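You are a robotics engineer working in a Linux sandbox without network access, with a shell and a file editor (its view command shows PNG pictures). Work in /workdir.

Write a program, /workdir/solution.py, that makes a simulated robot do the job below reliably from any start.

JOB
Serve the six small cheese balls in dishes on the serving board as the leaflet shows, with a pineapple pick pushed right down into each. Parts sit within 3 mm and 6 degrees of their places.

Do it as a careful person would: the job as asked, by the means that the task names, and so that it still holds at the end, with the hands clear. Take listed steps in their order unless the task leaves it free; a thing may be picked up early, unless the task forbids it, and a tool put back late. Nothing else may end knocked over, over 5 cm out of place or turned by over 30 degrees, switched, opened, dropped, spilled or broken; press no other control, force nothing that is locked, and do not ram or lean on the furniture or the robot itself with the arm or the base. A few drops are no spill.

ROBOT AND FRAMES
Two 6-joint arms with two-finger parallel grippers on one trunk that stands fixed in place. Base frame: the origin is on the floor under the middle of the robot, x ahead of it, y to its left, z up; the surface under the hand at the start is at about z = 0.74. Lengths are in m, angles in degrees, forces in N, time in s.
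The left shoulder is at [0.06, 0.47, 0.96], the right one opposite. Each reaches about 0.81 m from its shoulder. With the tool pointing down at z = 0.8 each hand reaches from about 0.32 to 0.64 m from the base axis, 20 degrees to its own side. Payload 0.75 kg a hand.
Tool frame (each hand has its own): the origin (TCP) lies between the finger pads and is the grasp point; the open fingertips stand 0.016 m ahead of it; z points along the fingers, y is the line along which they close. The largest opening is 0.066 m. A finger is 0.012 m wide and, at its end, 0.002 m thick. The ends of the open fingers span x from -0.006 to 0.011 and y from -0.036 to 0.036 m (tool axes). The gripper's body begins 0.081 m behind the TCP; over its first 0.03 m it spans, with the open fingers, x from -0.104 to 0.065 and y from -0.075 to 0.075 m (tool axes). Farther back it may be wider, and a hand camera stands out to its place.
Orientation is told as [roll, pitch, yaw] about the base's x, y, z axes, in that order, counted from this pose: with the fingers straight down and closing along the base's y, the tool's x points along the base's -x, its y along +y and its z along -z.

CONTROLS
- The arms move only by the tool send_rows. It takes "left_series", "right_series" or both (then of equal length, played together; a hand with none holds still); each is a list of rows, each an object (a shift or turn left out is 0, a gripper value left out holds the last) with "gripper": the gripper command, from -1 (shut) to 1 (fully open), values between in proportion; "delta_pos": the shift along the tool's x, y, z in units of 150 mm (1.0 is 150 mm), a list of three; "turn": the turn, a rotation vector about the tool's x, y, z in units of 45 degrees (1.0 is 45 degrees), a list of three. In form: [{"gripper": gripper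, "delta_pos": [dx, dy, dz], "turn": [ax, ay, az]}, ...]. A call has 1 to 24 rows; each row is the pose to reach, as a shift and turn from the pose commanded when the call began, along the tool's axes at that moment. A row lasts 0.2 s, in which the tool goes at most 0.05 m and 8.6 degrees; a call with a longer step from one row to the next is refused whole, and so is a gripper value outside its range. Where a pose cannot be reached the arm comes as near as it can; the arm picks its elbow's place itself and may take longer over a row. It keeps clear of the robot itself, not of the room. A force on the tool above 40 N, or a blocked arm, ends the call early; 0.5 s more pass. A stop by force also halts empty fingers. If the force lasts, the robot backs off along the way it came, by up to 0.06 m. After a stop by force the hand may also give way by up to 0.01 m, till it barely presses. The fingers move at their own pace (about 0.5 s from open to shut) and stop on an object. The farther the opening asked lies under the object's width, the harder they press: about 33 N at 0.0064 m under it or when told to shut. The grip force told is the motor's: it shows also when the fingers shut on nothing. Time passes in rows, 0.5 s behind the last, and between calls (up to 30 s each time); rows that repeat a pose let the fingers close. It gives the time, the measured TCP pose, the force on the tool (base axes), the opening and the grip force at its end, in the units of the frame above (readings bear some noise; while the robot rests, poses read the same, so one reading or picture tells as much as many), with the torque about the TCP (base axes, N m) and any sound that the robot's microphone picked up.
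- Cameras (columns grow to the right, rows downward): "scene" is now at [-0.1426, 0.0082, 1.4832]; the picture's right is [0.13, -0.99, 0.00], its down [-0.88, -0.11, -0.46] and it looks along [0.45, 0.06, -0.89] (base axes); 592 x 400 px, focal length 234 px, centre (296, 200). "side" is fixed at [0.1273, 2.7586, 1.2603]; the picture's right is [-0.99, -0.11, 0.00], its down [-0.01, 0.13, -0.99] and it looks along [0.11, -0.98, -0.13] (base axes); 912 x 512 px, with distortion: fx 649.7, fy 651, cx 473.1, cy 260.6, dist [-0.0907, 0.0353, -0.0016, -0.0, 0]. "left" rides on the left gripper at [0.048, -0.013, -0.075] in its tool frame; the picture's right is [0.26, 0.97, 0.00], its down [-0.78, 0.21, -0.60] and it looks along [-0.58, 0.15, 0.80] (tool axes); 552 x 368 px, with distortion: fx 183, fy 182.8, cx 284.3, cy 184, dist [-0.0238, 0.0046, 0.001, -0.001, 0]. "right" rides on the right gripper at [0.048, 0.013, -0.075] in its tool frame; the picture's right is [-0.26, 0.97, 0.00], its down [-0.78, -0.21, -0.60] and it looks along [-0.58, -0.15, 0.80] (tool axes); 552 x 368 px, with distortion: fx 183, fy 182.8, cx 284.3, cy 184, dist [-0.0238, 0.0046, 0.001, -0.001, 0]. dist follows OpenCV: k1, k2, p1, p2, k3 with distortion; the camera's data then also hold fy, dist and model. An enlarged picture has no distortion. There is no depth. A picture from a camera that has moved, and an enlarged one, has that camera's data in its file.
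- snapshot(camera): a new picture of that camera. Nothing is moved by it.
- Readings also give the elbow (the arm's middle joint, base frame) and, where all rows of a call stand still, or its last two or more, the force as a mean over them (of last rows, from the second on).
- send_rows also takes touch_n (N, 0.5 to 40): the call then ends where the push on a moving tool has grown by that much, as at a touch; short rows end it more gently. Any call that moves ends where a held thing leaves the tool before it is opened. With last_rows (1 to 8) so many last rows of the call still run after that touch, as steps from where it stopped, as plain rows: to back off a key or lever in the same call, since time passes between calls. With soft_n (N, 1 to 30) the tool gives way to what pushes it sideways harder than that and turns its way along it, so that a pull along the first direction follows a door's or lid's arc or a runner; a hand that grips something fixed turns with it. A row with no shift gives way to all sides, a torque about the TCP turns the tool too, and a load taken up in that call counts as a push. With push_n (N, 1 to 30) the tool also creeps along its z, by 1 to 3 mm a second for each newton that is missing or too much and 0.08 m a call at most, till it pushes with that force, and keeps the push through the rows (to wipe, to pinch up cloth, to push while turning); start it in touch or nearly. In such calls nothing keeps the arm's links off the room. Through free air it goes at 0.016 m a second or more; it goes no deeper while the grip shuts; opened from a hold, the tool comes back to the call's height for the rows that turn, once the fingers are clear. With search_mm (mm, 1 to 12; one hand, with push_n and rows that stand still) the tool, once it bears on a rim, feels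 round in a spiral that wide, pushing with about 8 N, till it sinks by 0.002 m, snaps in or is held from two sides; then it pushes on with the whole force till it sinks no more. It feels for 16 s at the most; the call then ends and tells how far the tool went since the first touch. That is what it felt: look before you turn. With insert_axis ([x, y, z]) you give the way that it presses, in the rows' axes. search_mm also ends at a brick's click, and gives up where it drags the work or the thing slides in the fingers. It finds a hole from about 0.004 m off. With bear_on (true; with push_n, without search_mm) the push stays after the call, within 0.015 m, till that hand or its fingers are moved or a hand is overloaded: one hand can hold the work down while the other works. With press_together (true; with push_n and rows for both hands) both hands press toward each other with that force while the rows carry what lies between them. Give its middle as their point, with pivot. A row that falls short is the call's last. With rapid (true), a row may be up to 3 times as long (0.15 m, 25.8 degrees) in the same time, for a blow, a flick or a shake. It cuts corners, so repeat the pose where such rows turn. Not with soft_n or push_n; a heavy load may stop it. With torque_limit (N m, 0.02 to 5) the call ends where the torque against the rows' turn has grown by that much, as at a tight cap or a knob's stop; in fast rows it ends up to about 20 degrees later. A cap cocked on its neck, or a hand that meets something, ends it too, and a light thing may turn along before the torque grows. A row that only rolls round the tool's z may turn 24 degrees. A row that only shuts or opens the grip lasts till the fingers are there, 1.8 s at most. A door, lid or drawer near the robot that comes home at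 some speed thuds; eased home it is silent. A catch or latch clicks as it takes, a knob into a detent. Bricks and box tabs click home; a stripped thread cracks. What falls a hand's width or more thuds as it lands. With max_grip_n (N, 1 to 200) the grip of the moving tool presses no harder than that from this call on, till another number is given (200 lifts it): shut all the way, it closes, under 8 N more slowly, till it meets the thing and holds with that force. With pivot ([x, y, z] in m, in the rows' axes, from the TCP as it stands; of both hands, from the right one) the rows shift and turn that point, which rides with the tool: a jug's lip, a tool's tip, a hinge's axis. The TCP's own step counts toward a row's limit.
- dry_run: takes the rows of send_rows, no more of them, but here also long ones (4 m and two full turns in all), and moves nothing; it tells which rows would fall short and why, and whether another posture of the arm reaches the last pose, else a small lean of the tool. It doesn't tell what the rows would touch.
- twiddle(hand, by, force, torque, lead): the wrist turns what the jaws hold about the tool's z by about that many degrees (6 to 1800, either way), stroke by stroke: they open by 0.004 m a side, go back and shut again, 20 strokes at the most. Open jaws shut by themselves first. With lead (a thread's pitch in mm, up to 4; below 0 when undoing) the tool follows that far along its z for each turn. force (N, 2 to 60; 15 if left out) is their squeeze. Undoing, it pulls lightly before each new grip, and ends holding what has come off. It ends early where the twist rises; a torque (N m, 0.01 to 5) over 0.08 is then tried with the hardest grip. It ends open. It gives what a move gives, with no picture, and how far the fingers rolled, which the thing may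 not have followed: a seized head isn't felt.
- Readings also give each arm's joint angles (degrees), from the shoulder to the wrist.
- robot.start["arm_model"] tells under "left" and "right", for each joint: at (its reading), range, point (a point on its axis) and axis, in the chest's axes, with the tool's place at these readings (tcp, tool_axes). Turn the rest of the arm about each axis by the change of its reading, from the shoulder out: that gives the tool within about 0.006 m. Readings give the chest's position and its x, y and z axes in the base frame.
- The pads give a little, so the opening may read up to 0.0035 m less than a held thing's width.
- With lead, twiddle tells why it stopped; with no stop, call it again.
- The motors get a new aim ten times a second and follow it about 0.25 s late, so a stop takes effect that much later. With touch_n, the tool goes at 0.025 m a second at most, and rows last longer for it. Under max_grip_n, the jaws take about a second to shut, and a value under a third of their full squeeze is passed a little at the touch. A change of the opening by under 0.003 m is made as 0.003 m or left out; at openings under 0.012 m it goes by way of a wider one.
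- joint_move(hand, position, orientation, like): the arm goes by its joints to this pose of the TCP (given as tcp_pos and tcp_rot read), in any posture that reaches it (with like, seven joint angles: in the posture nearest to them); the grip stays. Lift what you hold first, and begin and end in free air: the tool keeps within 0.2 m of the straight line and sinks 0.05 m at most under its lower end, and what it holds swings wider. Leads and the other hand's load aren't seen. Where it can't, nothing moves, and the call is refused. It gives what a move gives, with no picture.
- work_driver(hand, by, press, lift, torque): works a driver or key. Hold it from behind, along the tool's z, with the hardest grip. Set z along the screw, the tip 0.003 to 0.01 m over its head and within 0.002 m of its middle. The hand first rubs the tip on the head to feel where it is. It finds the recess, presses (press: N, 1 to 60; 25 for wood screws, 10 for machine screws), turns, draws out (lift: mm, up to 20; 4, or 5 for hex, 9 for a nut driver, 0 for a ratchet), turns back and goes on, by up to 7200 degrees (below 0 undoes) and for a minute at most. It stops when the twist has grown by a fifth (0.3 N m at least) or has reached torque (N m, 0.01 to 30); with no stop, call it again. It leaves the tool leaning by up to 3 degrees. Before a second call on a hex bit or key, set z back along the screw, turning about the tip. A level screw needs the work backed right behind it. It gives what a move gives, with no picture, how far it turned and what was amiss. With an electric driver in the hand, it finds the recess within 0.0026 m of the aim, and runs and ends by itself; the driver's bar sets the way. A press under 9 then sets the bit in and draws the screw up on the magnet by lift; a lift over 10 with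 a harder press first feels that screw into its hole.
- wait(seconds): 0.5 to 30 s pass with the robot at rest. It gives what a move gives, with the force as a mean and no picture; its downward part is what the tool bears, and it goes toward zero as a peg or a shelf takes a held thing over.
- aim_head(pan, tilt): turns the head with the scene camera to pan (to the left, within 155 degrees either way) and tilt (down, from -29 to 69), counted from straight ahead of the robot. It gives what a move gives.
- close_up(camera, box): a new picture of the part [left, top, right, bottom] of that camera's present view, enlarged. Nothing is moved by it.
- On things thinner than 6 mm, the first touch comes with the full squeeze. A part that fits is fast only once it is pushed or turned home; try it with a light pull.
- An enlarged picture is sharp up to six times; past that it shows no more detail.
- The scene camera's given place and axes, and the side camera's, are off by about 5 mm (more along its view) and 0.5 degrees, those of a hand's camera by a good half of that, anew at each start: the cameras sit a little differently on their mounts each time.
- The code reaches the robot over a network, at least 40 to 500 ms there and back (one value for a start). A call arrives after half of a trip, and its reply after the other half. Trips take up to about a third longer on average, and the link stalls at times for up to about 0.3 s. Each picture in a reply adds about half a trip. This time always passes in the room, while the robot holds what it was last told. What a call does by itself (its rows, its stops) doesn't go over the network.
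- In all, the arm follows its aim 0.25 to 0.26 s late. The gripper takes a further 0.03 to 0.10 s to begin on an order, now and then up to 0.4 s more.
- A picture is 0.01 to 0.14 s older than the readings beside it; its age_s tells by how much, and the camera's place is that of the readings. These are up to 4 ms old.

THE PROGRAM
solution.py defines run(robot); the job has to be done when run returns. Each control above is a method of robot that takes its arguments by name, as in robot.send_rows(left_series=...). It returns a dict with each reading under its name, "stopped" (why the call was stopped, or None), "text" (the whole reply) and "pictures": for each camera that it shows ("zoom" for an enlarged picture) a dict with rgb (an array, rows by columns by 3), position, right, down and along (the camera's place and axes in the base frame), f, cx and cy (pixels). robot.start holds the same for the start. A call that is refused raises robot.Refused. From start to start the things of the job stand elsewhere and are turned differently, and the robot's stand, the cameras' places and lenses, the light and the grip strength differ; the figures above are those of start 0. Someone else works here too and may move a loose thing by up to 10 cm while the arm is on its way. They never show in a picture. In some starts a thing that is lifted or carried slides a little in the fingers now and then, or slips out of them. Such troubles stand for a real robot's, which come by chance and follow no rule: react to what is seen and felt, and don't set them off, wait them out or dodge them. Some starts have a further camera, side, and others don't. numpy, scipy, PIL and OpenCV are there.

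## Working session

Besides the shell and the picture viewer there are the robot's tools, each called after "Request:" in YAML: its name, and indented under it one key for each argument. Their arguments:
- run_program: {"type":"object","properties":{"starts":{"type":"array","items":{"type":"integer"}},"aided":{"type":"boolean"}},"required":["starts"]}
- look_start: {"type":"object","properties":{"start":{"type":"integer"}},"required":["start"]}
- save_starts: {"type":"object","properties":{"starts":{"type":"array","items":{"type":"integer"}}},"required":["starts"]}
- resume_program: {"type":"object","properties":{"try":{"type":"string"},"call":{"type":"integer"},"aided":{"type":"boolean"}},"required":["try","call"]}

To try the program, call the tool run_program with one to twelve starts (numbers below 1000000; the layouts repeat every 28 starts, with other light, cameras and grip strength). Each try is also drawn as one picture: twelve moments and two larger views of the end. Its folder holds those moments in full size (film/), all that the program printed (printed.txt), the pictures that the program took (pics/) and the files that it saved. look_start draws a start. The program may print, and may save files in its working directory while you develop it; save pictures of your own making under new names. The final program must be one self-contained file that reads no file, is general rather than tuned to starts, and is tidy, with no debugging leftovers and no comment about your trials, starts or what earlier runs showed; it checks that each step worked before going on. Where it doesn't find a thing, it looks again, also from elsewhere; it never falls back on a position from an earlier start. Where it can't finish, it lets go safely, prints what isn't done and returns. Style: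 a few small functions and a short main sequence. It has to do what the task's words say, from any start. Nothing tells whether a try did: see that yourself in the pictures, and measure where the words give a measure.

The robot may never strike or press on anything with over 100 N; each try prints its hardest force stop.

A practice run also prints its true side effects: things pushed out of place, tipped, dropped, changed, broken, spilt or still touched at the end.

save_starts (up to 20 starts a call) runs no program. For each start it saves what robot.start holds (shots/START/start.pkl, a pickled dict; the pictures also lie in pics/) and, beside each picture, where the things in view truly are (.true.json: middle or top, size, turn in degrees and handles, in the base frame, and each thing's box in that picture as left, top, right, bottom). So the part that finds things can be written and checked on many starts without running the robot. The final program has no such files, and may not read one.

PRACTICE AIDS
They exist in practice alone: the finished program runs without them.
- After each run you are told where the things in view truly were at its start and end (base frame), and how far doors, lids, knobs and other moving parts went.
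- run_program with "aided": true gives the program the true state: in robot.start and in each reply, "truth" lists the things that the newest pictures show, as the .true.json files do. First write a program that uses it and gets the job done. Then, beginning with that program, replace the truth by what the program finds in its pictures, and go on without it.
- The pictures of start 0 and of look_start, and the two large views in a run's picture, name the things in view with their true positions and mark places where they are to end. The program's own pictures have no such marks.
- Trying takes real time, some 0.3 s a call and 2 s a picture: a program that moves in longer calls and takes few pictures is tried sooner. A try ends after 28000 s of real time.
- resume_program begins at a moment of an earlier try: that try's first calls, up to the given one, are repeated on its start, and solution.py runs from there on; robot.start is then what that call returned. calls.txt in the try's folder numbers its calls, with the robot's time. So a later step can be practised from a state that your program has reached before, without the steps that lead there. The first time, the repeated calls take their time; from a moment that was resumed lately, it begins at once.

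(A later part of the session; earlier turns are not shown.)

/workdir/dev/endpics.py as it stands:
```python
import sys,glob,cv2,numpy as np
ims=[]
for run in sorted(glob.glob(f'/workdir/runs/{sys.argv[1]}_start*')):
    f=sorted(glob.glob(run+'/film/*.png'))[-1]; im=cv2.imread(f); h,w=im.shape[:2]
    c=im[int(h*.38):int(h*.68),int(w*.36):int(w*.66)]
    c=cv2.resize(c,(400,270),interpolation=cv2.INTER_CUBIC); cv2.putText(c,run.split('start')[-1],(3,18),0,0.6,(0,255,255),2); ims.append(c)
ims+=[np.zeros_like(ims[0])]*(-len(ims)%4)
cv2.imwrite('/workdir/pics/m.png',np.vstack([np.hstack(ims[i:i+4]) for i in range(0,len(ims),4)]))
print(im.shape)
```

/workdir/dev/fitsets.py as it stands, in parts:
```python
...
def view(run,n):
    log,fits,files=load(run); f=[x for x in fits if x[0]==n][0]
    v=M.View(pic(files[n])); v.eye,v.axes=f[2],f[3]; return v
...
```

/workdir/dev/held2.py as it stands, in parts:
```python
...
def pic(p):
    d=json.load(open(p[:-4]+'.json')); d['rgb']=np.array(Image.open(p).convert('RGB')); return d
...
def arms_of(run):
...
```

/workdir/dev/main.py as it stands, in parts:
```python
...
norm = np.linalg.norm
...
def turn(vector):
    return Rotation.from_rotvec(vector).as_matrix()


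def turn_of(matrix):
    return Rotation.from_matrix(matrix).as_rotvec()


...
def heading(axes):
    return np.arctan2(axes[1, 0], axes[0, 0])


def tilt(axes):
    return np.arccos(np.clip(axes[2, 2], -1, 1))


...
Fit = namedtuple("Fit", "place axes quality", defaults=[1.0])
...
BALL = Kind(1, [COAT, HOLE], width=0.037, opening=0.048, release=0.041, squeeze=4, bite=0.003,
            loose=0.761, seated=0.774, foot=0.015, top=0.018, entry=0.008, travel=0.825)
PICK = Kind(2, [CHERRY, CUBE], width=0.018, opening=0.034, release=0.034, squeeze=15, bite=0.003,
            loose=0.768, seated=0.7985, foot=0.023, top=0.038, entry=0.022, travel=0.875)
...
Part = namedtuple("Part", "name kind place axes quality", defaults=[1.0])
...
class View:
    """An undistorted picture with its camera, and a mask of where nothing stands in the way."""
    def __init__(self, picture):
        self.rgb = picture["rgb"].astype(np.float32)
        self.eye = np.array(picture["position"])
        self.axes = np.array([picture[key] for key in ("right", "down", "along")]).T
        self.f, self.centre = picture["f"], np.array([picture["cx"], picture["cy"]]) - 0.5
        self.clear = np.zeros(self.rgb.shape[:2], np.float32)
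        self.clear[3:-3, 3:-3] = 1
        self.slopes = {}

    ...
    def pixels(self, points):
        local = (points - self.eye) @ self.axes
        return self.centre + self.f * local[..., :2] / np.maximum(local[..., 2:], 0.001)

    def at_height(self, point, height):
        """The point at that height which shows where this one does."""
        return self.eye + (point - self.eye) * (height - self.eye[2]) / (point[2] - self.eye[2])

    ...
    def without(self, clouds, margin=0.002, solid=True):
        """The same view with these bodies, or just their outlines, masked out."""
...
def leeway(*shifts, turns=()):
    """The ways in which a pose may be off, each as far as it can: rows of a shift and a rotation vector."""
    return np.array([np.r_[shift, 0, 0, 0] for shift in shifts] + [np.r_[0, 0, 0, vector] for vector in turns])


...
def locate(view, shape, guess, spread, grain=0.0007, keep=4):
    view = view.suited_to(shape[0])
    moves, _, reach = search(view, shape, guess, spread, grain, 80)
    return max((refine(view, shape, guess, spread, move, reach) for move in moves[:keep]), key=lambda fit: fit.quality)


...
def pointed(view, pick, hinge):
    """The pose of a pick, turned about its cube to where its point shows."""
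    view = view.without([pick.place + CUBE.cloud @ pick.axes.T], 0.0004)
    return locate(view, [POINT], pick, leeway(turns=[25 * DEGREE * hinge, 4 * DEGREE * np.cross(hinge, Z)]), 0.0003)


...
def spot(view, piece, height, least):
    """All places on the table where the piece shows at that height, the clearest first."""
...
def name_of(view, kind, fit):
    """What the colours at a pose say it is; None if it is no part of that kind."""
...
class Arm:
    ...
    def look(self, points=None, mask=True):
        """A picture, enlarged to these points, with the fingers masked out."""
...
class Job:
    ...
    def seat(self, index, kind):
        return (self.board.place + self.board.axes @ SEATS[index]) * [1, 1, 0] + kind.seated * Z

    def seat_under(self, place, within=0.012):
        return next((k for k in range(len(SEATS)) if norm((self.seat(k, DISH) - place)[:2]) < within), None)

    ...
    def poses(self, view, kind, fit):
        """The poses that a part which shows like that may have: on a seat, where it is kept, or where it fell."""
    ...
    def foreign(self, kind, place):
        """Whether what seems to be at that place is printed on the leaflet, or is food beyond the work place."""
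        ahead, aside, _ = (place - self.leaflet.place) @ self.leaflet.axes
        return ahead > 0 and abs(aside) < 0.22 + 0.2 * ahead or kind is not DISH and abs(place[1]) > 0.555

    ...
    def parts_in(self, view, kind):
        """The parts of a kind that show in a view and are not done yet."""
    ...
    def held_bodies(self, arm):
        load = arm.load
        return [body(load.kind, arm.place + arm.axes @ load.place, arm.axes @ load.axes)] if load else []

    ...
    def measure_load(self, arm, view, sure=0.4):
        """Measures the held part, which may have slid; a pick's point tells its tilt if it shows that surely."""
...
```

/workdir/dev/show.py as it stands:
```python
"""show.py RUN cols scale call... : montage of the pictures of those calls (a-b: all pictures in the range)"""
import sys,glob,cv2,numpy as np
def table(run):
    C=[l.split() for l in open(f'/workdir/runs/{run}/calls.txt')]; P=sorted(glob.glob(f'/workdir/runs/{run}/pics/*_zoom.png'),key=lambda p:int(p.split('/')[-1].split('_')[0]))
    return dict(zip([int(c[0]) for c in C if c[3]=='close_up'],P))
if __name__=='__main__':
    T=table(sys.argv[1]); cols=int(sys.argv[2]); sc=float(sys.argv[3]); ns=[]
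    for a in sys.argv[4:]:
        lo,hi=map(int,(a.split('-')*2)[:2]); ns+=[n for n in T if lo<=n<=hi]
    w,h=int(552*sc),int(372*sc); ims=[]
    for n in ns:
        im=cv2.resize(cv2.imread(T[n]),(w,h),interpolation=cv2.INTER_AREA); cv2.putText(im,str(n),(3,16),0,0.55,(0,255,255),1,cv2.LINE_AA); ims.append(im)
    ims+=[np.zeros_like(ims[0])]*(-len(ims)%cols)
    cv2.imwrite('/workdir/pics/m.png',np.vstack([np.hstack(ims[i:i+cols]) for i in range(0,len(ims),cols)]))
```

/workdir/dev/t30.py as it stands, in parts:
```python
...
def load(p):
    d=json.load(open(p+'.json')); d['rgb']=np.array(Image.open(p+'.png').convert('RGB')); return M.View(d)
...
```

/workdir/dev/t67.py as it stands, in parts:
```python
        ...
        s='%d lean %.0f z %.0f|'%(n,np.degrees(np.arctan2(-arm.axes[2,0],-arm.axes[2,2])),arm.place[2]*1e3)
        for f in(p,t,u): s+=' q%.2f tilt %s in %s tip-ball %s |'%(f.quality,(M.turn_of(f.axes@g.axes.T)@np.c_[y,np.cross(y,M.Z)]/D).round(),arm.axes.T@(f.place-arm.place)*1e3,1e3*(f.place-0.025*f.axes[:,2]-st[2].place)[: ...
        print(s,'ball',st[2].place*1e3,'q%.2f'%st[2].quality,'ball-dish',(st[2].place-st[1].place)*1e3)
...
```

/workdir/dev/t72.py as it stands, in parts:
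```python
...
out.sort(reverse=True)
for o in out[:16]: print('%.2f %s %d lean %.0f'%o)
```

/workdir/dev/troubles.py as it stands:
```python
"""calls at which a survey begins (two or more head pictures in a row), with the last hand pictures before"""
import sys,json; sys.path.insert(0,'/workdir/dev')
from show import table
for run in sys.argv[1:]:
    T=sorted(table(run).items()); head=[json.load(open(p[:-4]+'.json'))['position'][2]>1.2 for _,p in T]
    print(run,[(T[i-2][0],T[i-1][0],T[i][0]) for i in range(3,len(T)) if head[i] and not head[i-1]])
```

View /workdir/pics/m.png

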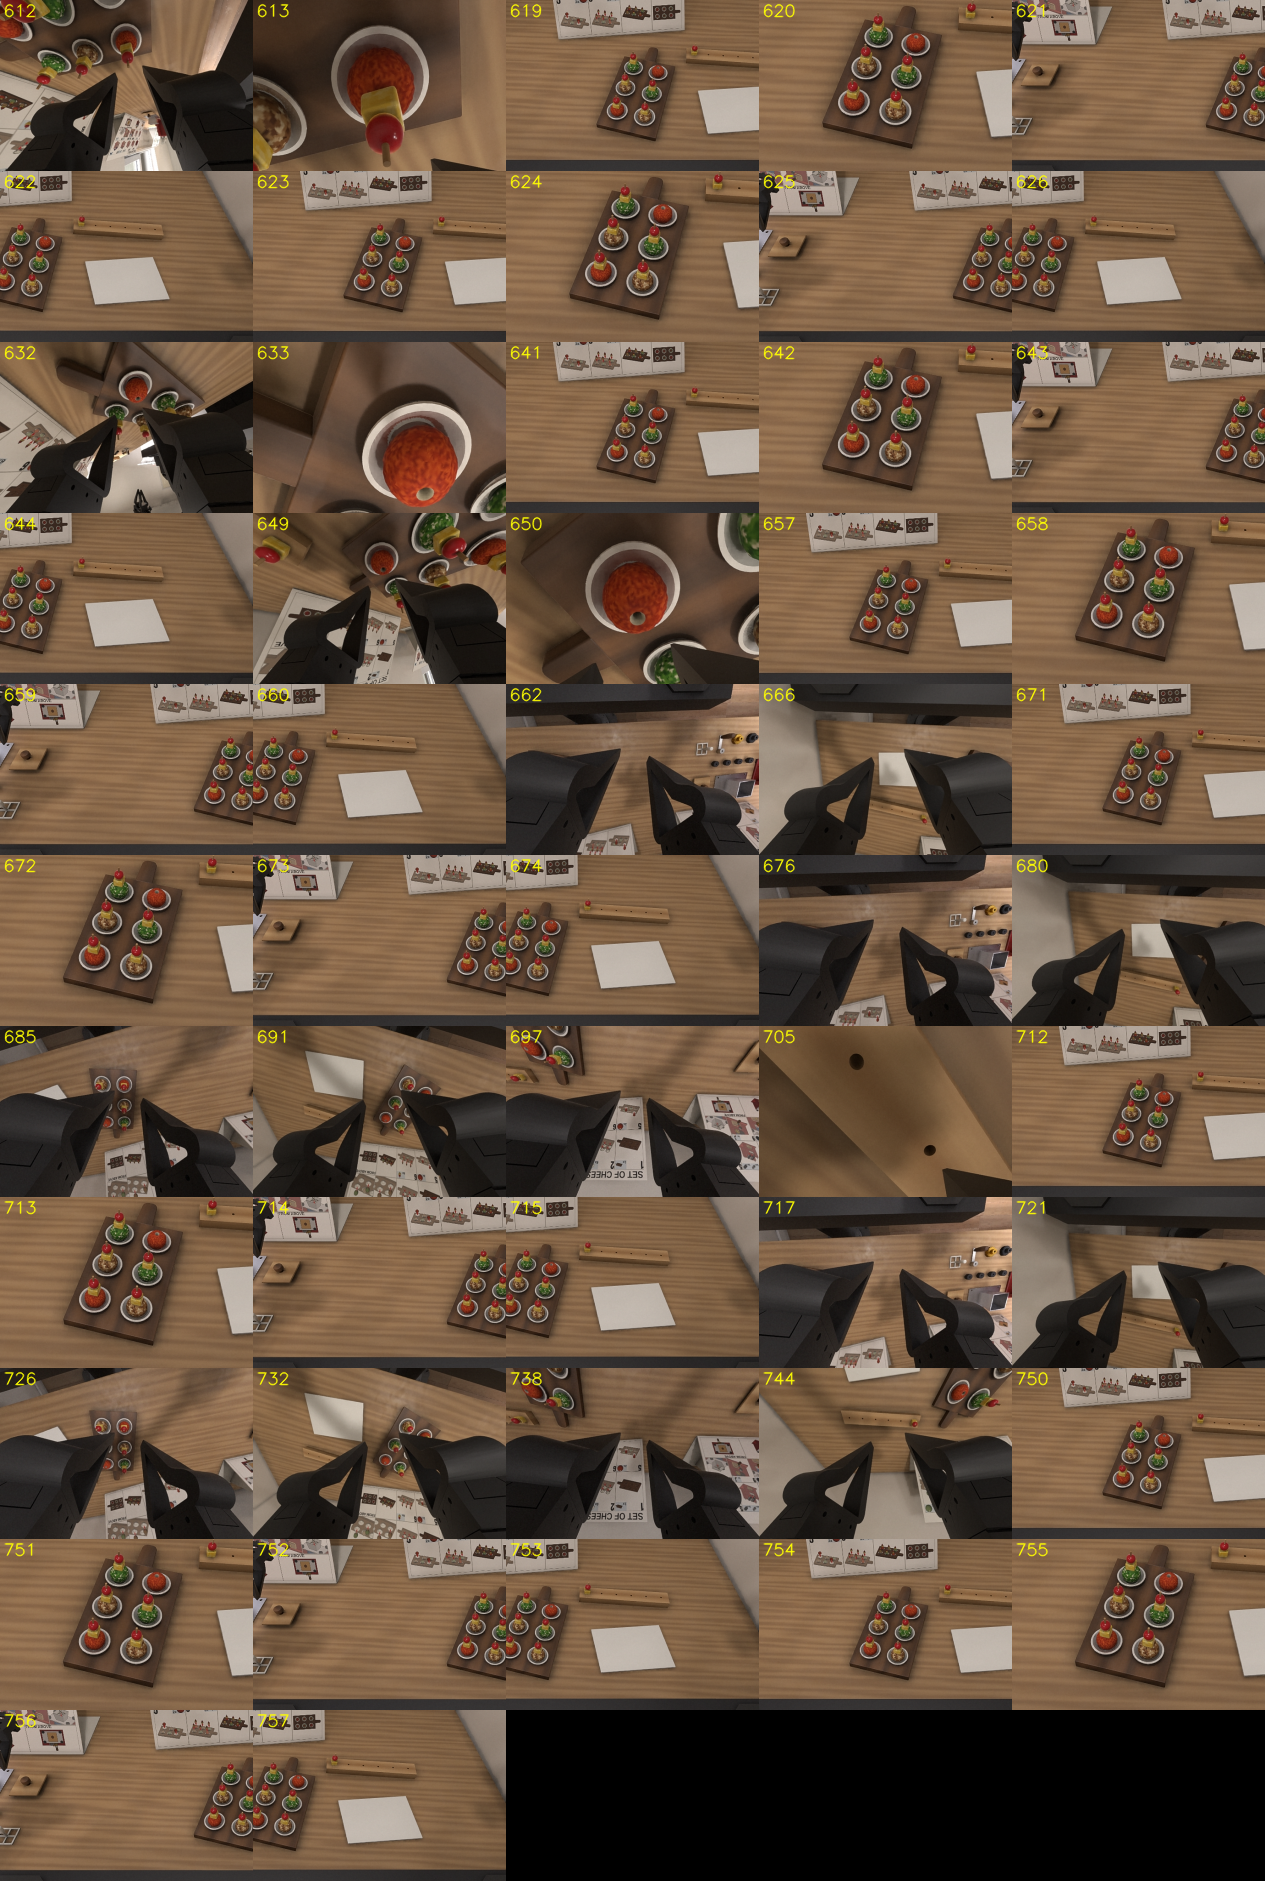

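```bash
cd /workdir/dev; cat > t75.py <<'EOF'
from held2 import *
np.set_printoptions(precision=3,suppress=True,linewidth=220)
D=M.DEGREE
job=pickle.load(open('j441.pkl','rb')); job.layers=[3,3,3,3,2,3]
T=table('034_start441')
for n in (382,621,622,626,644,660):
        v=M.View(pic(T[n])); print(n,'f',v.f)
        for seen in M.spot(v,M.CHERRY,M.PICK.loose,0.33):
            name=M.name_of(v,M.PICK,seen); seat=job.seat_under(v.at_height(seen.place,M.PICK.seated))
            if name and not job.foreign(M.PICK,seen.place): print('   seen',seen.place,'%.2f'%seen.quality,name,seat,[(p.place,round(M.tilt(p.axes)/D),round(float(p.quality),2)) for p in job.poses(v,M.PICK,seen)] if seat in(None,4) else '')
        for p in job.parts_in(v,M.PICK): print(n,p.place,'tilt %.0f head %.0f q %.2f'%(M.tilt(p.axes)/D,M.heading(p.axes)/D,p.quality))
v=M.View(pic(T[622])); c=v.pixels(np.array([0.559,-0.154,0.775])).astype(int)
cv2.imwrite('/workdir/pics/m.png',cv2.resize(v.rgb[c[1]-40:c[1]+40,c[0]-50:c[0]+70,::-1],None,fx=6,fy=6,interpolation=cv2.INTER_CUBIC))
EOF
timeout 500 python3 t75.py
```

```text
382 f 765.8
   seen [ 0.536 -0.377  0.768] 0.92 pick None [(array([ 0.577, -0.41 ,  0.749]), 90, 0.3), (array([ 0.561, -0.401,  0.767]), 90, 0.19), (array([ 0.536, -0.377,  0.768]), 0, 0.72)]
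   seen [ 0.558 -0.154  0.768] 0.92 pick None [(array([ 0.576, -0.158,  0.749]), 90, 0.31), (array([ 0.558, -0.155,  0.767]), 90, 0.21), (array([ 0.558, -0.154,  0.768]), 0, 0.7)]
   seen [ 0.542 -0.332  0.768] 0.92 pick None [(array([ 0.558, -0.343,  0.749]), 90, 0.29), (array([ 0.541, -0.334,  0.767]), 90, 0.17), (array([ 0.542, -0.332,  0.768]), 0, 0.72)]
   seen [ 0.554 -0.199  0.768] 0.91 pick None [(array([ 0.571, -0.205,  0.749]), 90, 0.33), (array([ 0.554, -0.2  ,  0.767]), 90, 0.23), (array([ 0.554, -0.199,  0.768]), 0, 0.74)]
   seen [ 0.55  -0.243  0.768] 0.91 pick None [(array([ 0.591, -0.241,  0.749]), 90, 0.29), (array([ 0.55 , -0.245,  0.767]), 90, 0.16), (array([ 0.55 , -0.244,  0.768]), 0, 0.68)]
   seen [ 0.545 -0.288  0.768] 0.90 pick None [(array([ 0.595, -0.302,  0.749]), 90, 0.29), (array([ 0.578, -0.295,  0.767]), 90, 0.16), (array([ 0.545, -0.288,  0.768]), 0, 0.7)]
   seen [ 0.465 -0.032  0.768] 0.37 pick None [(array([ 0.488, -0.047,  0.767]), 90, 0.36)]
382 [ 0.536 -0.377  0.768] tilt 0 head -10 q 0.72
382 [ 0.558 -0.154  0.768] tilt 0 head -7 q 0.70
382 [ 0.542 -0.332  0.768] tilt 0 head -9 q 0.72
382 [ 0.554 -0.199  0.768] tilt 0 head -8 q 0.74
382 [ 0.55  -0.244  0.768] tilt 0 head -10 q 0.68
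382 [ 0.545 -0.288  0.768] tilt 0 head -10 q 0.70
382 [ 0.488 -0.047  0.767] tilt 90 head 172 q 0.36
621 f 767.3
   seen [0.522 0.03  0.768] 0.92 pick 5 
   seen [0.366 0.071 0.768] 0.88 pick 1 
   seen [0.444 0.051 0.768] 0.87 pick 3 
   seen [ 0.424 -0.025  0.768] 0.84 pick 2 
   seen [ 0.346 -0.004  0.768] 0.80 pick 0 
   seen [ 0.469 -0.032  0.768] 0.61 pick None [(array([ 0.475, -0.047,  0.767]), 90, 0.37)]
   seen [0.331 0.074 0.768] 0.39 pick None [(array([0.355, 0.063, 0.767]), 90, 0.29)]
621 [ 0.475 -0.047  0.767] tilt 90 head -122 q 0.37
622 f 765.8
   seen [ 0.424 -0.025  0.768] 0.91 pick 2 
   seen [0.522 0.03  0.768] 0.90 pick 5 
   seen [ 0.556 -0.155  0.768] 0.89 pick None [(array([ 0.573, -0.158,  0.749]), 90, 0.31), (array([ 0.556, -0.155,  0.767]), 90, 0.21), (array([ 0.556, -0.155,  0.768]), 0, 0.66)]
   seen [0.444 0.052 0.768] 0.88 pick 3 
   seen [ 0.346 -0.004  0.768] 0.82 pick 0 
   seen [0.366 0.072 0.768] 0.79 pick 1 
   seen [0.33  0.071 0.768] 0.40 pick None [(array([0.359, 0.072, 0.767]), 90, 0.31)]
622 [ 0.556 -0.155  0.768] tilt 0 head -8 q 0.66
626 f 765.8
   seen [ 0.424 -0.025  0.768] 0.91 pick 2 
   seen [0.522 0.03  0.768] 0.91 pick 5 
   seen [ 0.556 -0.155  0.768] 0.89 pick None [(array([ 0.573, -0.158,  0.749]), 90, 0.31), (array([ 0.556, -0.155,  0.767]), 90, 0.2), (array([ 0.556, -0.155,  0.768]), 0, 0.66)]
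   seen [0.444 0.051 0.768] 0.88 pick 3 
   seen [ 0.346 -0.004  0.768] 0.82 pick 0 
   seen [0.366 0.071 0.768] 0.80 pick 1 
   seen [0.33  0.071 0.768] 0.35 pick None [(array([0.359, 0.072, 0.767]), 90, 0.28)]
626 [ 0.556 -0.155  0.768] tilt 0 head -8 q 0.66
644 f 765.8
   seen [ 0.424 -0.025  0.768] 0.91 pick 2 
   seen [0.522 0.03  0.768] 0.90 pick 5 
   seen [ 0.556 -0.155  0.768] 0.89 pick None [(array([ 0.573, -0.159,  0.749]), 90, 0.29), (array([ 0.556, -0.155,  0.767]), 90, 0.18), (array([ 0.556, -0.155,  0.768]), 0, 0.65)]
   seen [0.444 0.051 0.768] 0.88 pick 3 
   seen [ 0.346 -0.004  0.768] 0.82 pick 0 
   seen [0.366 0.072 0.768] 0.79 pick 1 
   seen [0.33  0.071 0.768] 0.34 pick None [(array([0.359, 0.072, 0.767]), 90, 0.27)]
644 [ 0.556 -0.155  0.768] tilt 0 head -9 q 0.65
660 f 765.8
   seen [ 0.424 -0.025  0.768] 0.90 pick 2 
   seen [0.522 0.03  0.768] 0.90 pick 5 
   seen [ 0.556 -0.155  0.768] 0.89 pick None [(array([ 0.573, -0.158,  0.749]), 90, 0.29), (array([ 0.556, -0.155,  0.767]), 90, 0.19), (array([ 0.556, -0.155,  0.768]), 0, 0.65)]
   seen [0.444 0.051 0.768] 0.88 pick 3 
   seen [ 0.346 -0.004  0.768] 0.82 pick 0 
   seen [0.366 0.072 0.768] 0.79 pick 1 
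   seen [0.33  0.071 0.768] 0.34 pick None [(array([0.359, 0.072, 0.767]), 90, 0.28)]
660 [ 0.556 -0.155  0.768] tilt 0 head -8 q 0.65[ WARN:0@29.417] global loadsave.cpp:1063 imwrite_ Unsupported depth image for selected encoder is fallbacked to CV_8U.
```

View /workdir/pics/m.png

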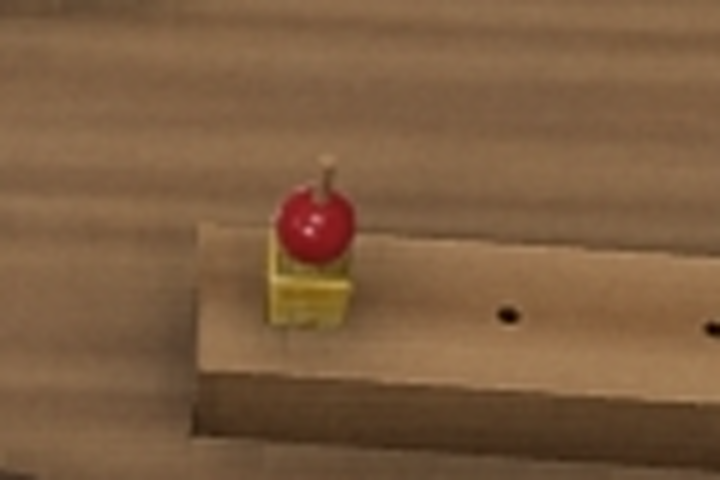

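```bash
cd /workdir; cat dev/judge.py; cat > dev/ends/034.txt <<'EOF'
420|0.339 0.031 -96|0.372 -0.021 0.38 0.057 0.297 -0.012 0.304 0.064 0.388 0.133 0.312 0.142|P 0.38 0.056 C 0.304 0.064 R 0.387 0.134 R 0.296 -0.011 P 0.313 0.142 C 0.372 -0.02|0.38 0.056 -5 0.372 -0.02 -5 0.313 0.142 -6
422|0.45 0.071 0|0.42 0.034 0.497 0.107 0.341 0.032 0.497 0.032 0.42 0.109 0.342 0.108|P 0.421 0.109 C 0.498 0.108 R 0.497 0.031 R 0.342 0.11 P 0.341 0.033 C 0.418 0.033|0.342 0.11 -90 0.341 0.033 1 0.418 0.033 -91
424|0.412 0.025 -88|0.448 0.056 0.446 0.135 0.374 -0.026 0.372 0.053 0.371 0.131 0.452 -0.023|P 0.448 0.057 C 0.452 -0.023 R 0.446 0.134 R 0.375 -0.025 P 0.37 0.131 C 0.372 0.053|0.372 0.053 2 0.375 -0.025 2 0.452 -0.023 1
425|0.424 0.062 -170|0.524 0.116 0.459 0.031 0.383 0.017 0.446 0.106 0.371 0.09 0.536 0.043|P 0.524 0.118 C 0.448 0.106 R 0.537 0.043 R 0.371 0.092 P 0.459 0.03 C 0.384 0.015|0.371 0.092 10 0.384 0.015 9 0.459 0.03 -80
427|0.379 -0.029 -90|0.416 0.078 0.342 0.0 0.416 -0.078 0.34 -0.079 0.416 0.0 0.342 0.077|P 0.416 -0.001 C 0.417 -0.078 R 0.416 0.077 R 0.341 -0.079 P 0.341 0.078 C 0.342 -0.001|0.416 -0.001 1 0.416 0.077 0 0.417 -0.078 0
429|0.376 0.029 -101|0.419 0.052 0.404 -0.025 0.434 0.129 0.345 0.066 0.359 0.142 0.328 -0.012|P 0.419 0.052 C 0.403 -0.026 R 0.329 -0.01 R 0.434 0.128 P 0.359 0.143 C 0.345 0.066|0.345 0.066 -11 0.329 -0.01 -11 0.359 0.143 -11
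431|0.378 0.016 -93|0.337 -0.031 0.42 0.121 0.342 0.047 0.412 -0.035 0.417 0.043 0.346 0.125|P 0.418 0.045 C 0.341 0.048 R 0.421 0.121 R 0.338 -0.031 P 0.345 0.125 C 0.412 -0.035|0.345 0.125 -3 0.421 0.121 88 0.418 0.045 -3
434|0.371 0.007 -10|0.335 -0.025 0.41 -0.04 0.423 0.035 0.347 0.048 0.272 0.063 0.259 -0.011|P 0.259 -0.012 C 0.425 0.035 R 0.411 -0.04 R 0.272 0.062 P 0.348 0.047 C 0.335 -0.027|0.411 -0.04 -10 0.259 -0.012 80 0.272 0.062 -10
436|0.408 0.038 22|0.466 0.022 0.439 0.091 0.366 0.063 0.322 -0.037 0.394 -0.008 0.294 0.033|P 0.366 0.062 C 0.438 0.091 R 0.466 0.021 R 0.292 0.033 P 0.32 -0.038 C 0.393 -0.008|0.393 -0.008 -68 0.466 0.021 -68 0.366 0.062 -68
438|0.419 0.061 32|0.35 -0.029 0.373 0.076 0.479 0.055 0.414 0.013 0.439 0.119 0.309 0.034|P 0.349 -0.029 C 0.44 0.119 R 0.481 0.055 R 0.309 0.034 P 0.373 0.075 C 0.414 0.013|0.309 0.034 -58 0.349 -0.029 -148 0.373 0.075 -148
443|0.396 0.028 175|0.422 -0.011 0.429 0.064 0.506 0.056 0.344 -0.005 0.351 0.07 0.499 -0.019|P 0.424 -0.011 C 0.43 0.064 R 0.501 -0.019 R 0.353 0.071 P 0.506 0.056 C 0.345 -0.006|0.424 -0.011 -5 0.501 -0.019 -5 0.43 0.064 -5
EOF
python3 dev/judge.py dev/ends/034.txt; cd dev; python3 troubles.py 034_start422 034_start434 034_start425 034_start438 034_start427; cd ..; python3 dev/endpics.py 034
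```

```text
"""judge.py FILE: each line 'START | board x y deg | d x y ... | P x y C x y R x y | k x y z deg ...'"""
import sys,numpy as np
for line in open(sys.argv[1]):
    if not line.strip(): continue
    s,b,d,f,k=[t.split() for t in line.split('|')]
    bx,by,deg=map(float,b); a=np.radians(deg); R=np.array([[np.cos(a),-np.sin(a)],[np.sin(a),np.cos(a)]])
    c=np.array([bx,by])-0.03*R[:,0]
    seats={(x,y):c+R@[x,y] for x in(-.078,0,.078) for y in(.038,-.038)}
    want={(-.078,.038):'R',(0,.038):'P',(.078,.038):'C',(-.078,-.038):'P',(0,-.038):'C',(.078,-.038):'R'}
    def near(p):
        key=min(seats,key=lambda q:np.linalg.norm(seats[q]-p)); return key,1e3*np.linalg.norm(seats[key]-p)
    D=[near(p) for p in np.array(d,float).reshape(-1,2)]
    B=[(f[i],*near(np.array(f[i+1:i+3],float))) for i in range(0,len(f),3)]
    K=np.array(k,float).reshape(-1,3)
    print(s[0],'dishes',len({q for q,_ in D}),'max %.1f'%max(e for _,e in D),'| flavours',sum(want[q]==n for n,q,_ in B),'max %.1f'%max(e for *_,e in B),
          '| picks max %.1f'%max(near(p[:2])[1] for p in K),'turn',np.round((K[:,2]-deg+45)%90-45))
420 dishes 6 max 1.4 | flavours 6 max 1.8 | picks max 0.9 turn [1. 1. 0.]
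422 dishes 6 max 2.2 | flavours 6 max 2.2 | picks max 2.0 turn [ 0.  1. -1.]
424 dishes 6 max 2.4 | flavours 6 max 1.4 | picks max 1.4 turn [ 0.  0. -1.]
425 dishes 6 max 2.2 | flavours 6 max 1.7 | picks max 1.4 turn [ 0. -1.  0.]
427 dishes 6 max 2.2 | flavours 6 max 2.2 | picks max 2.2 turn [1. 0. 0.]
429 dishes 6 max 1.9 | flavours 6 max 1.3 | picks max 1.0 turn [0. 0. 0.]
431 dishes 6 max 1.8 | flavours 6 max 1.8 | picks max 1.1 turn [0. 1. 0.]
434 dishes 6 max 2.2 | flavours 6 max 2.6 | picks max 1.4 turn [0. 0. 0.]
436 dishes 6 max 1.5 | flavours 6 max 2.1 | picks max 1.5 turn [0. 0. 0.]
438 dishes 6 max 2.6 | flavours 6 max 2.6 | picks max 2.6 turn [0. 0. 0.]
443 dishes 6 max 1.6 | flavours 6 max 2.0 | picks max 2.0 turn [0. 0. 0.]
034_start422 [(47, 50, 56), (145, 148, 160), (205, 206, 211), (286, 295, 306), (574, 575, 581), (793, 796, 801), (809, 812, 817), (827, 830, 844), (1124, 1125, 1130), (1163, 1164, 1169), (1190, 1191, 1197)]
034_start434 [(38, 41, 47), (51, 55, 68), (245, 246, 251), (412, 417, 429), (491, 500, 512), (563, 564, 569), (983, 984, 989)]
034_start425 [(44, 47, 53), (138, 142, 153), (196, 197, 202), (400, 401, 407), (757, 758, 763)]
034_start438 [(43, 47, 52), (135, 139, 149), (197, 198, 203), (424, 425, 430), (689, 690, 695)]
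034_start427 [(46, 49, 55), (192, 193, 198), (227, 228, 233), (236, 241, 253), (483, 484, 489), (826, 827, 832)]
(400, 640, 3)
```

View /workdir/pics/m.png

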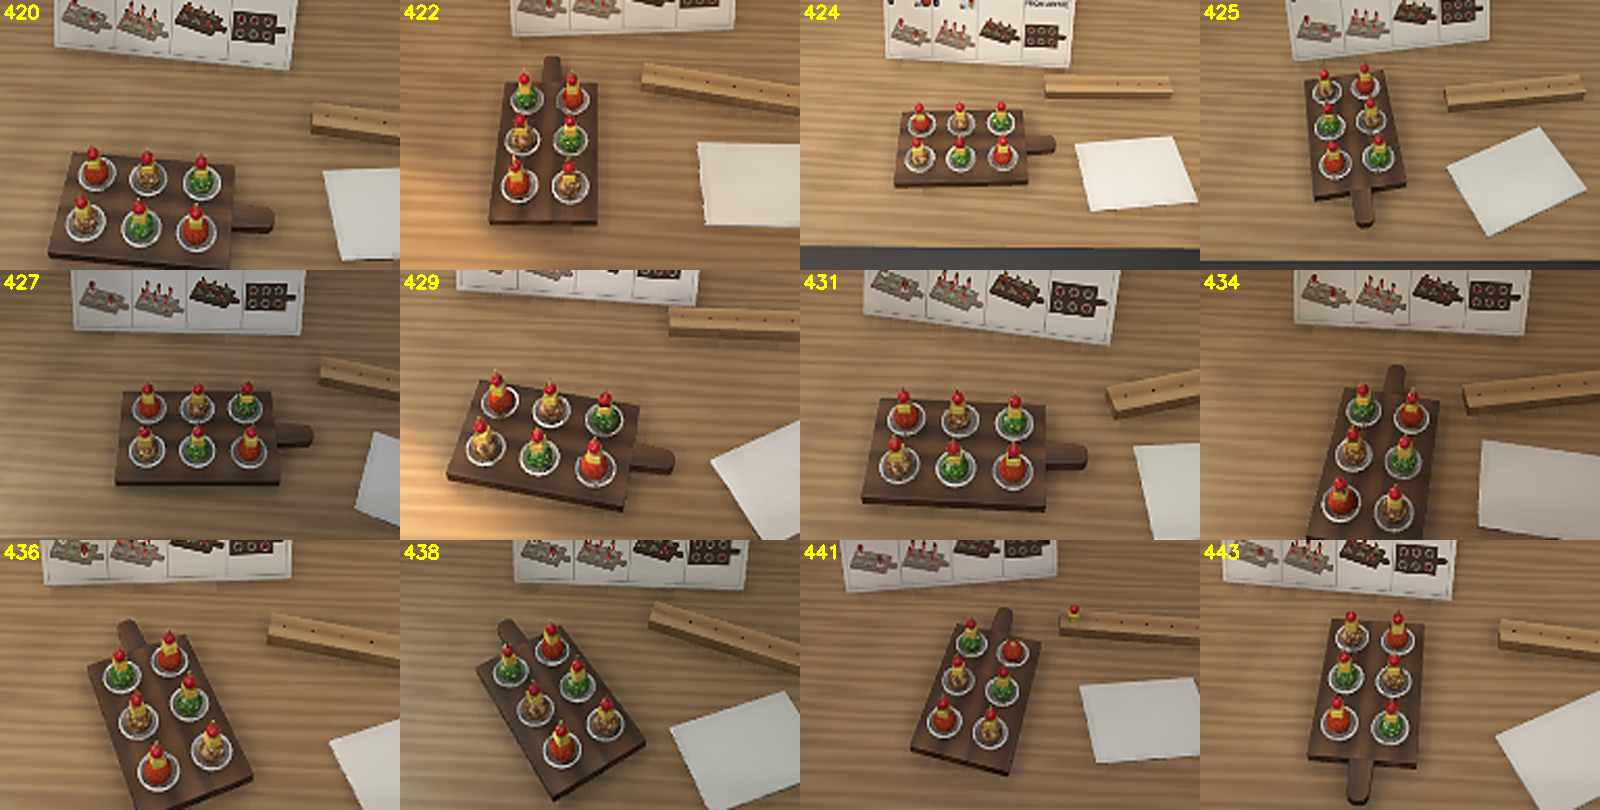

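```bash
cd /workdir/dev; python3 show.py 034_start422 4 0.66 775-796 806-812 822-830 856-880
```

```text
(no output)
```

View /workdir/pics/m.png

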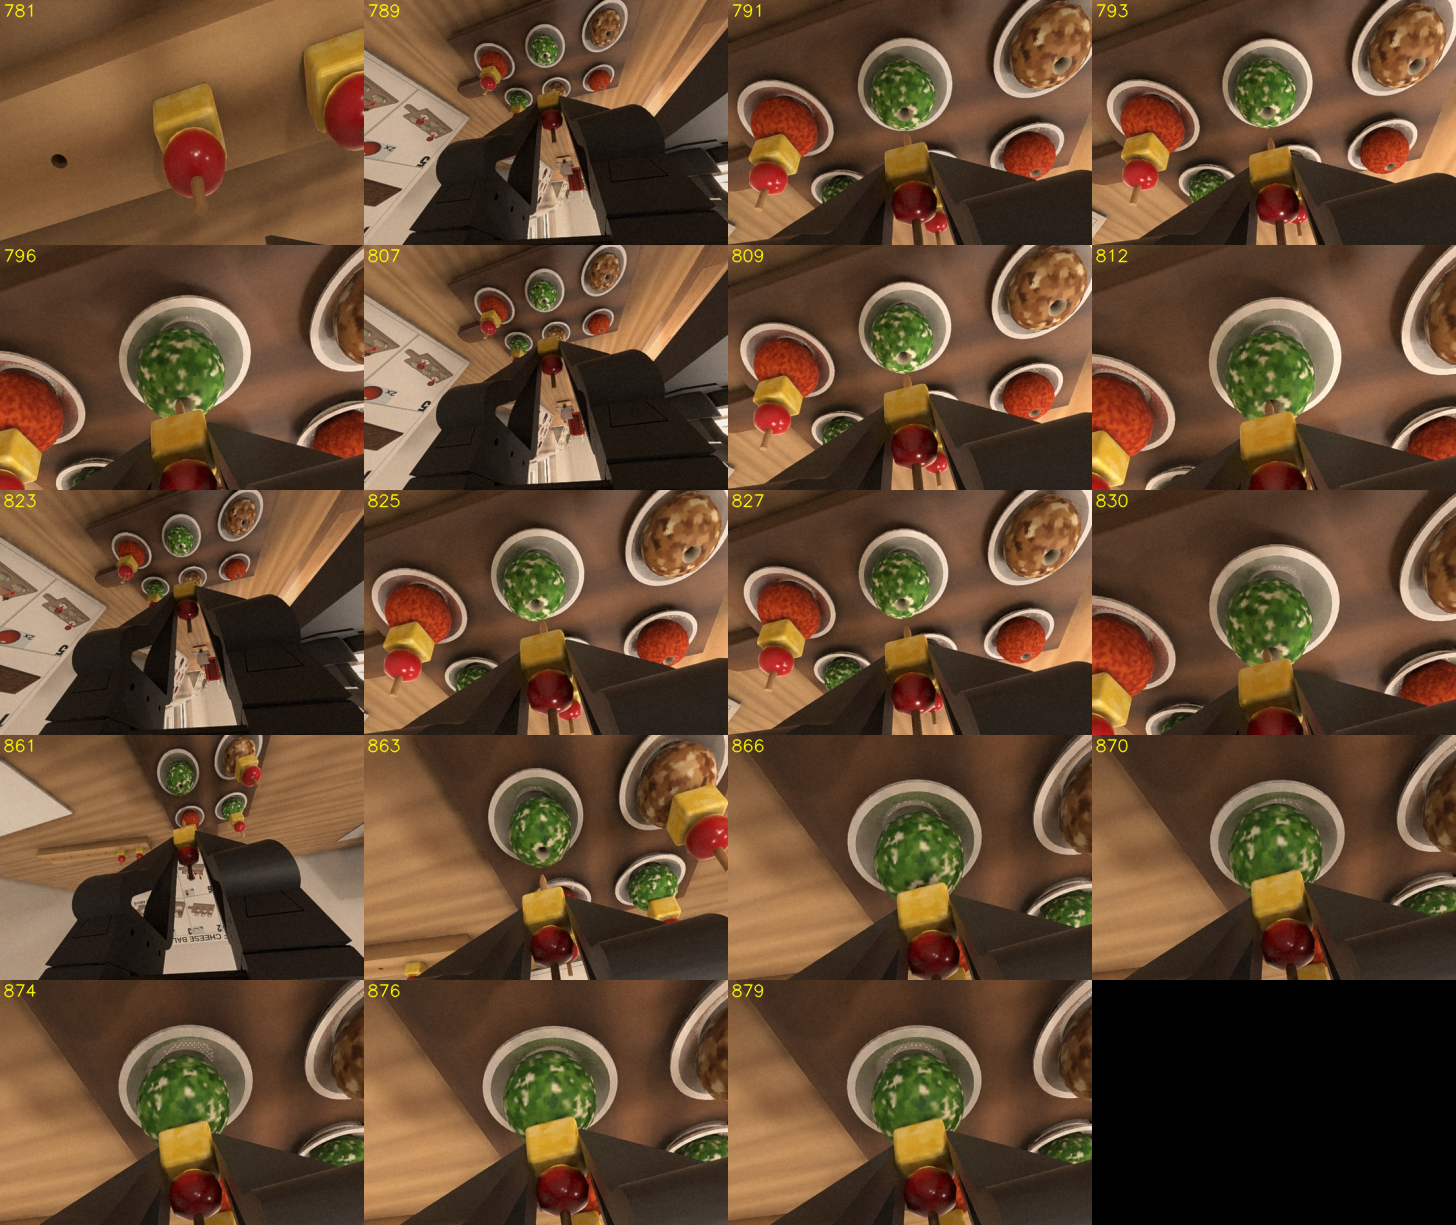

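```bash
cd /workdir/dev; cat > t76.py <<'EOF'
from held2 import *
import types
np.set_printoptions(precision=1,suppress=True,linewidth=220)
D=M.DEGREE
run='034_start422'; job,r=arms_of(run); arm=job.arms[1]; job.layers=[2]*6
ims=[]
for n in (791,793,796,809,812,825,827,830,863,866):
    r.i=[k for k,_ in r.T].index(n); arm.width=0.017; view=arm.look()
    up=M.turn(M.heading(arm.axes@M.DOWN)*M.Z)
    if n in(791,863): arm.load=M.Part('pick',M.PICK,-0.003*M.Z,arm.axes.T@up); arm.lean=20*D
    before=arm.load
    fit=job.measure_load(arm,view,0.55 if n in(796,812,830,866) else 0.4); p=M.pointed(view,fit,arm.axes[:,1])
    slid=M.norm(arm.load.place-before.place-M.PICK.foot*(arm.load.axes-before.axes)[:,2])
    ball=M.locate(view.without(job.held_bodies(arm)),M.BALL.shape,M.Fit(job.seat(2,M.BALL),M.LEVEL),M.leeway(*0.006*M.LEVEL))
    tip=fit.place-0.025*fit.axes[:,2]
    print(n,'hand',1e3*arm.place,'lean %.0f'%(np.arctan2(-arm.axes[2,0],-arm.axes[2,2])/D),'load',1e3*arm.load.place,'tilt',M.turn_of(fit.axes@up.T)@arm.axes/D,'q %.2f point %.2f slid %.1f'%(fit.quality,p.quality,1e3*slid),'tip-ball',1e3*(tip-ball.place)@up,'%.2f'%ball.quality)
    if n in(796,812,830,866):
        c=view.pixels(tip).astype(int); im=view.rgb[...,::-1].astype(np.uint8)
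        im=cv2.getRectSubPix(im,(130,130),tuple(map(float,c+[0,20]))); ims.append(cv2.resize(im,None,fx=3,fy=3,interpolation=cv2.INTER_CUBIC))
cv2.imwrite('/workdir/pics/m.png',np.hstack(ims))
EOF
timeout 500 python3 t76.py
```

```text
791 hand [421.1  25.1 833.3] lean 19 load [-1.2 -0.2 -1. ] tilt [ 0.5  2.9 -0.2] q 0.56 point 0.50 slid 1.7 tip-ball [-3.   0.5 36.3] 0.65
793 hand [421.4  23.8 837.9] lean 23 load [-2.  -0.4  1.6] tilt [ 0.6 -1.4 -0.2] q 0.40 point 0.66 slid 3.0 tip-ball [-0.8  0.  38.3] 0.65
796 hand [423.6  23.7 814.2] lean 23 load [-2.6 -0.6  2.5] tilt [ 1.2 -2.  -0.1] q 0.53 point 0.49 slid 1.0 tip-ball [-1.2 -1.6 14.2] 0.58
809 hand [420.7  20.3 839.8] lean 20 load [-2.3 -0.8  1.9] tilt [-0.9  2.5  0.2] q 0.52 point 0.54 slid 1.0 tip-ball [-7.   2.1 40.2] 0.68
812 hand [424.1  25.4 813.6] lean 20 load [-3.  -0.7  3.8] tilt [-0.4  1.9  0.2] q 0.56 point 0.55 slid 2.1 tip-ball [-0.6 -1.1 12.4] 0.62
825 hand [418.8  22.3 837.7] lean 19 load [-3.5 -0.6  5. ] tilt [-0.6  2.7  0.2] q 0.53 point 0.38 slid 1.3 tip-ball [-3.3  4.6 35.1] 0.67
827 hand [420.   21.4 840.9] lean 22 load [-3.5 -0.8  5. ] tilt [ 0.9  0.1 -0.1] q 0.57 point 0.58 slid 0.5 tip-ball [-2.9  2.3 38.4] 0.68
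830 hand [424.9  25.3 813.7] lean 23 load [-3.4 -0.9  4.8] tilt [ 1.6 -0.4 -0. ] q 0.54 point 0.42 slid 0.3 tip-ball [-0.  -2.3 12.1] 0.60
863 hand [421.6  26.9 834.8] lean 25 load [-0.6 -0.1 -1.7] tilt [ 0.4  1.1 -0.2] q 0.50 point 0.67 slid 1.2 tip-ball [-3.3 -1.4 37. ] 0.68
866 hand [424.   28.3 801.6] lean 25 load [-1.8 -0.6  1.7] tilt [ 0.5  1.3 -0.2] q 0.54 point 0.15 slid 3.7 tip-ball [2.9 0.1 1.2] 0.61
```

View /workdir/pics/m.png

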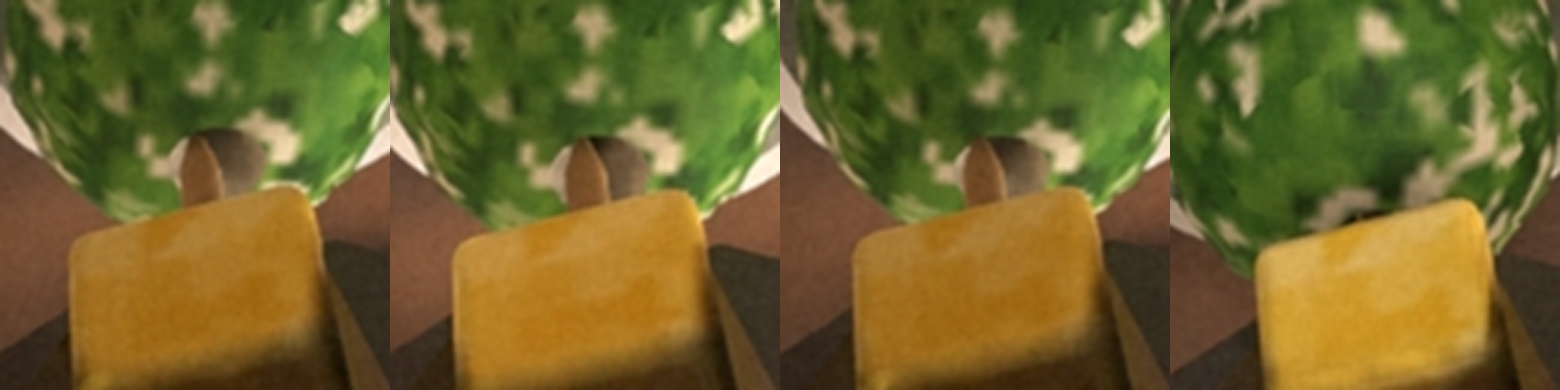

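```bash
cd /workdir/dev; cat > t77.py <<'EOF'
from show import *
rows=[]
for run,a,b in (('034_start425',142,153),('034_start438',139,149),('034_start427',241,253),('034_start441',248,258)):
    T=table(run); before=max(n for n in T if n<a and __import__('json').load(open(T[n][:-4]+'.json'))['position'][2]>1.2)
    dish=run[-3:] in('425','438'); ims=[]
    for n in (before-dish,a,b+(2 if dish else 3)):
        im=cv2.resize(cv2.imread(T[n]),(450,300),interpolation=cv2.INTER_AREA); cv2.putText(im,run[-3:]+' '+str(n),(3,16),0,0.55,(0,255,255),1,cv2.LINE_AA); ims.append(im)
    rows.append(np.hstack(ims))
cv2.imwrite('/workdir/pics/m.png',np.vstack(rows))
EOF
python3 t77.py
```

```text
(no output)
```

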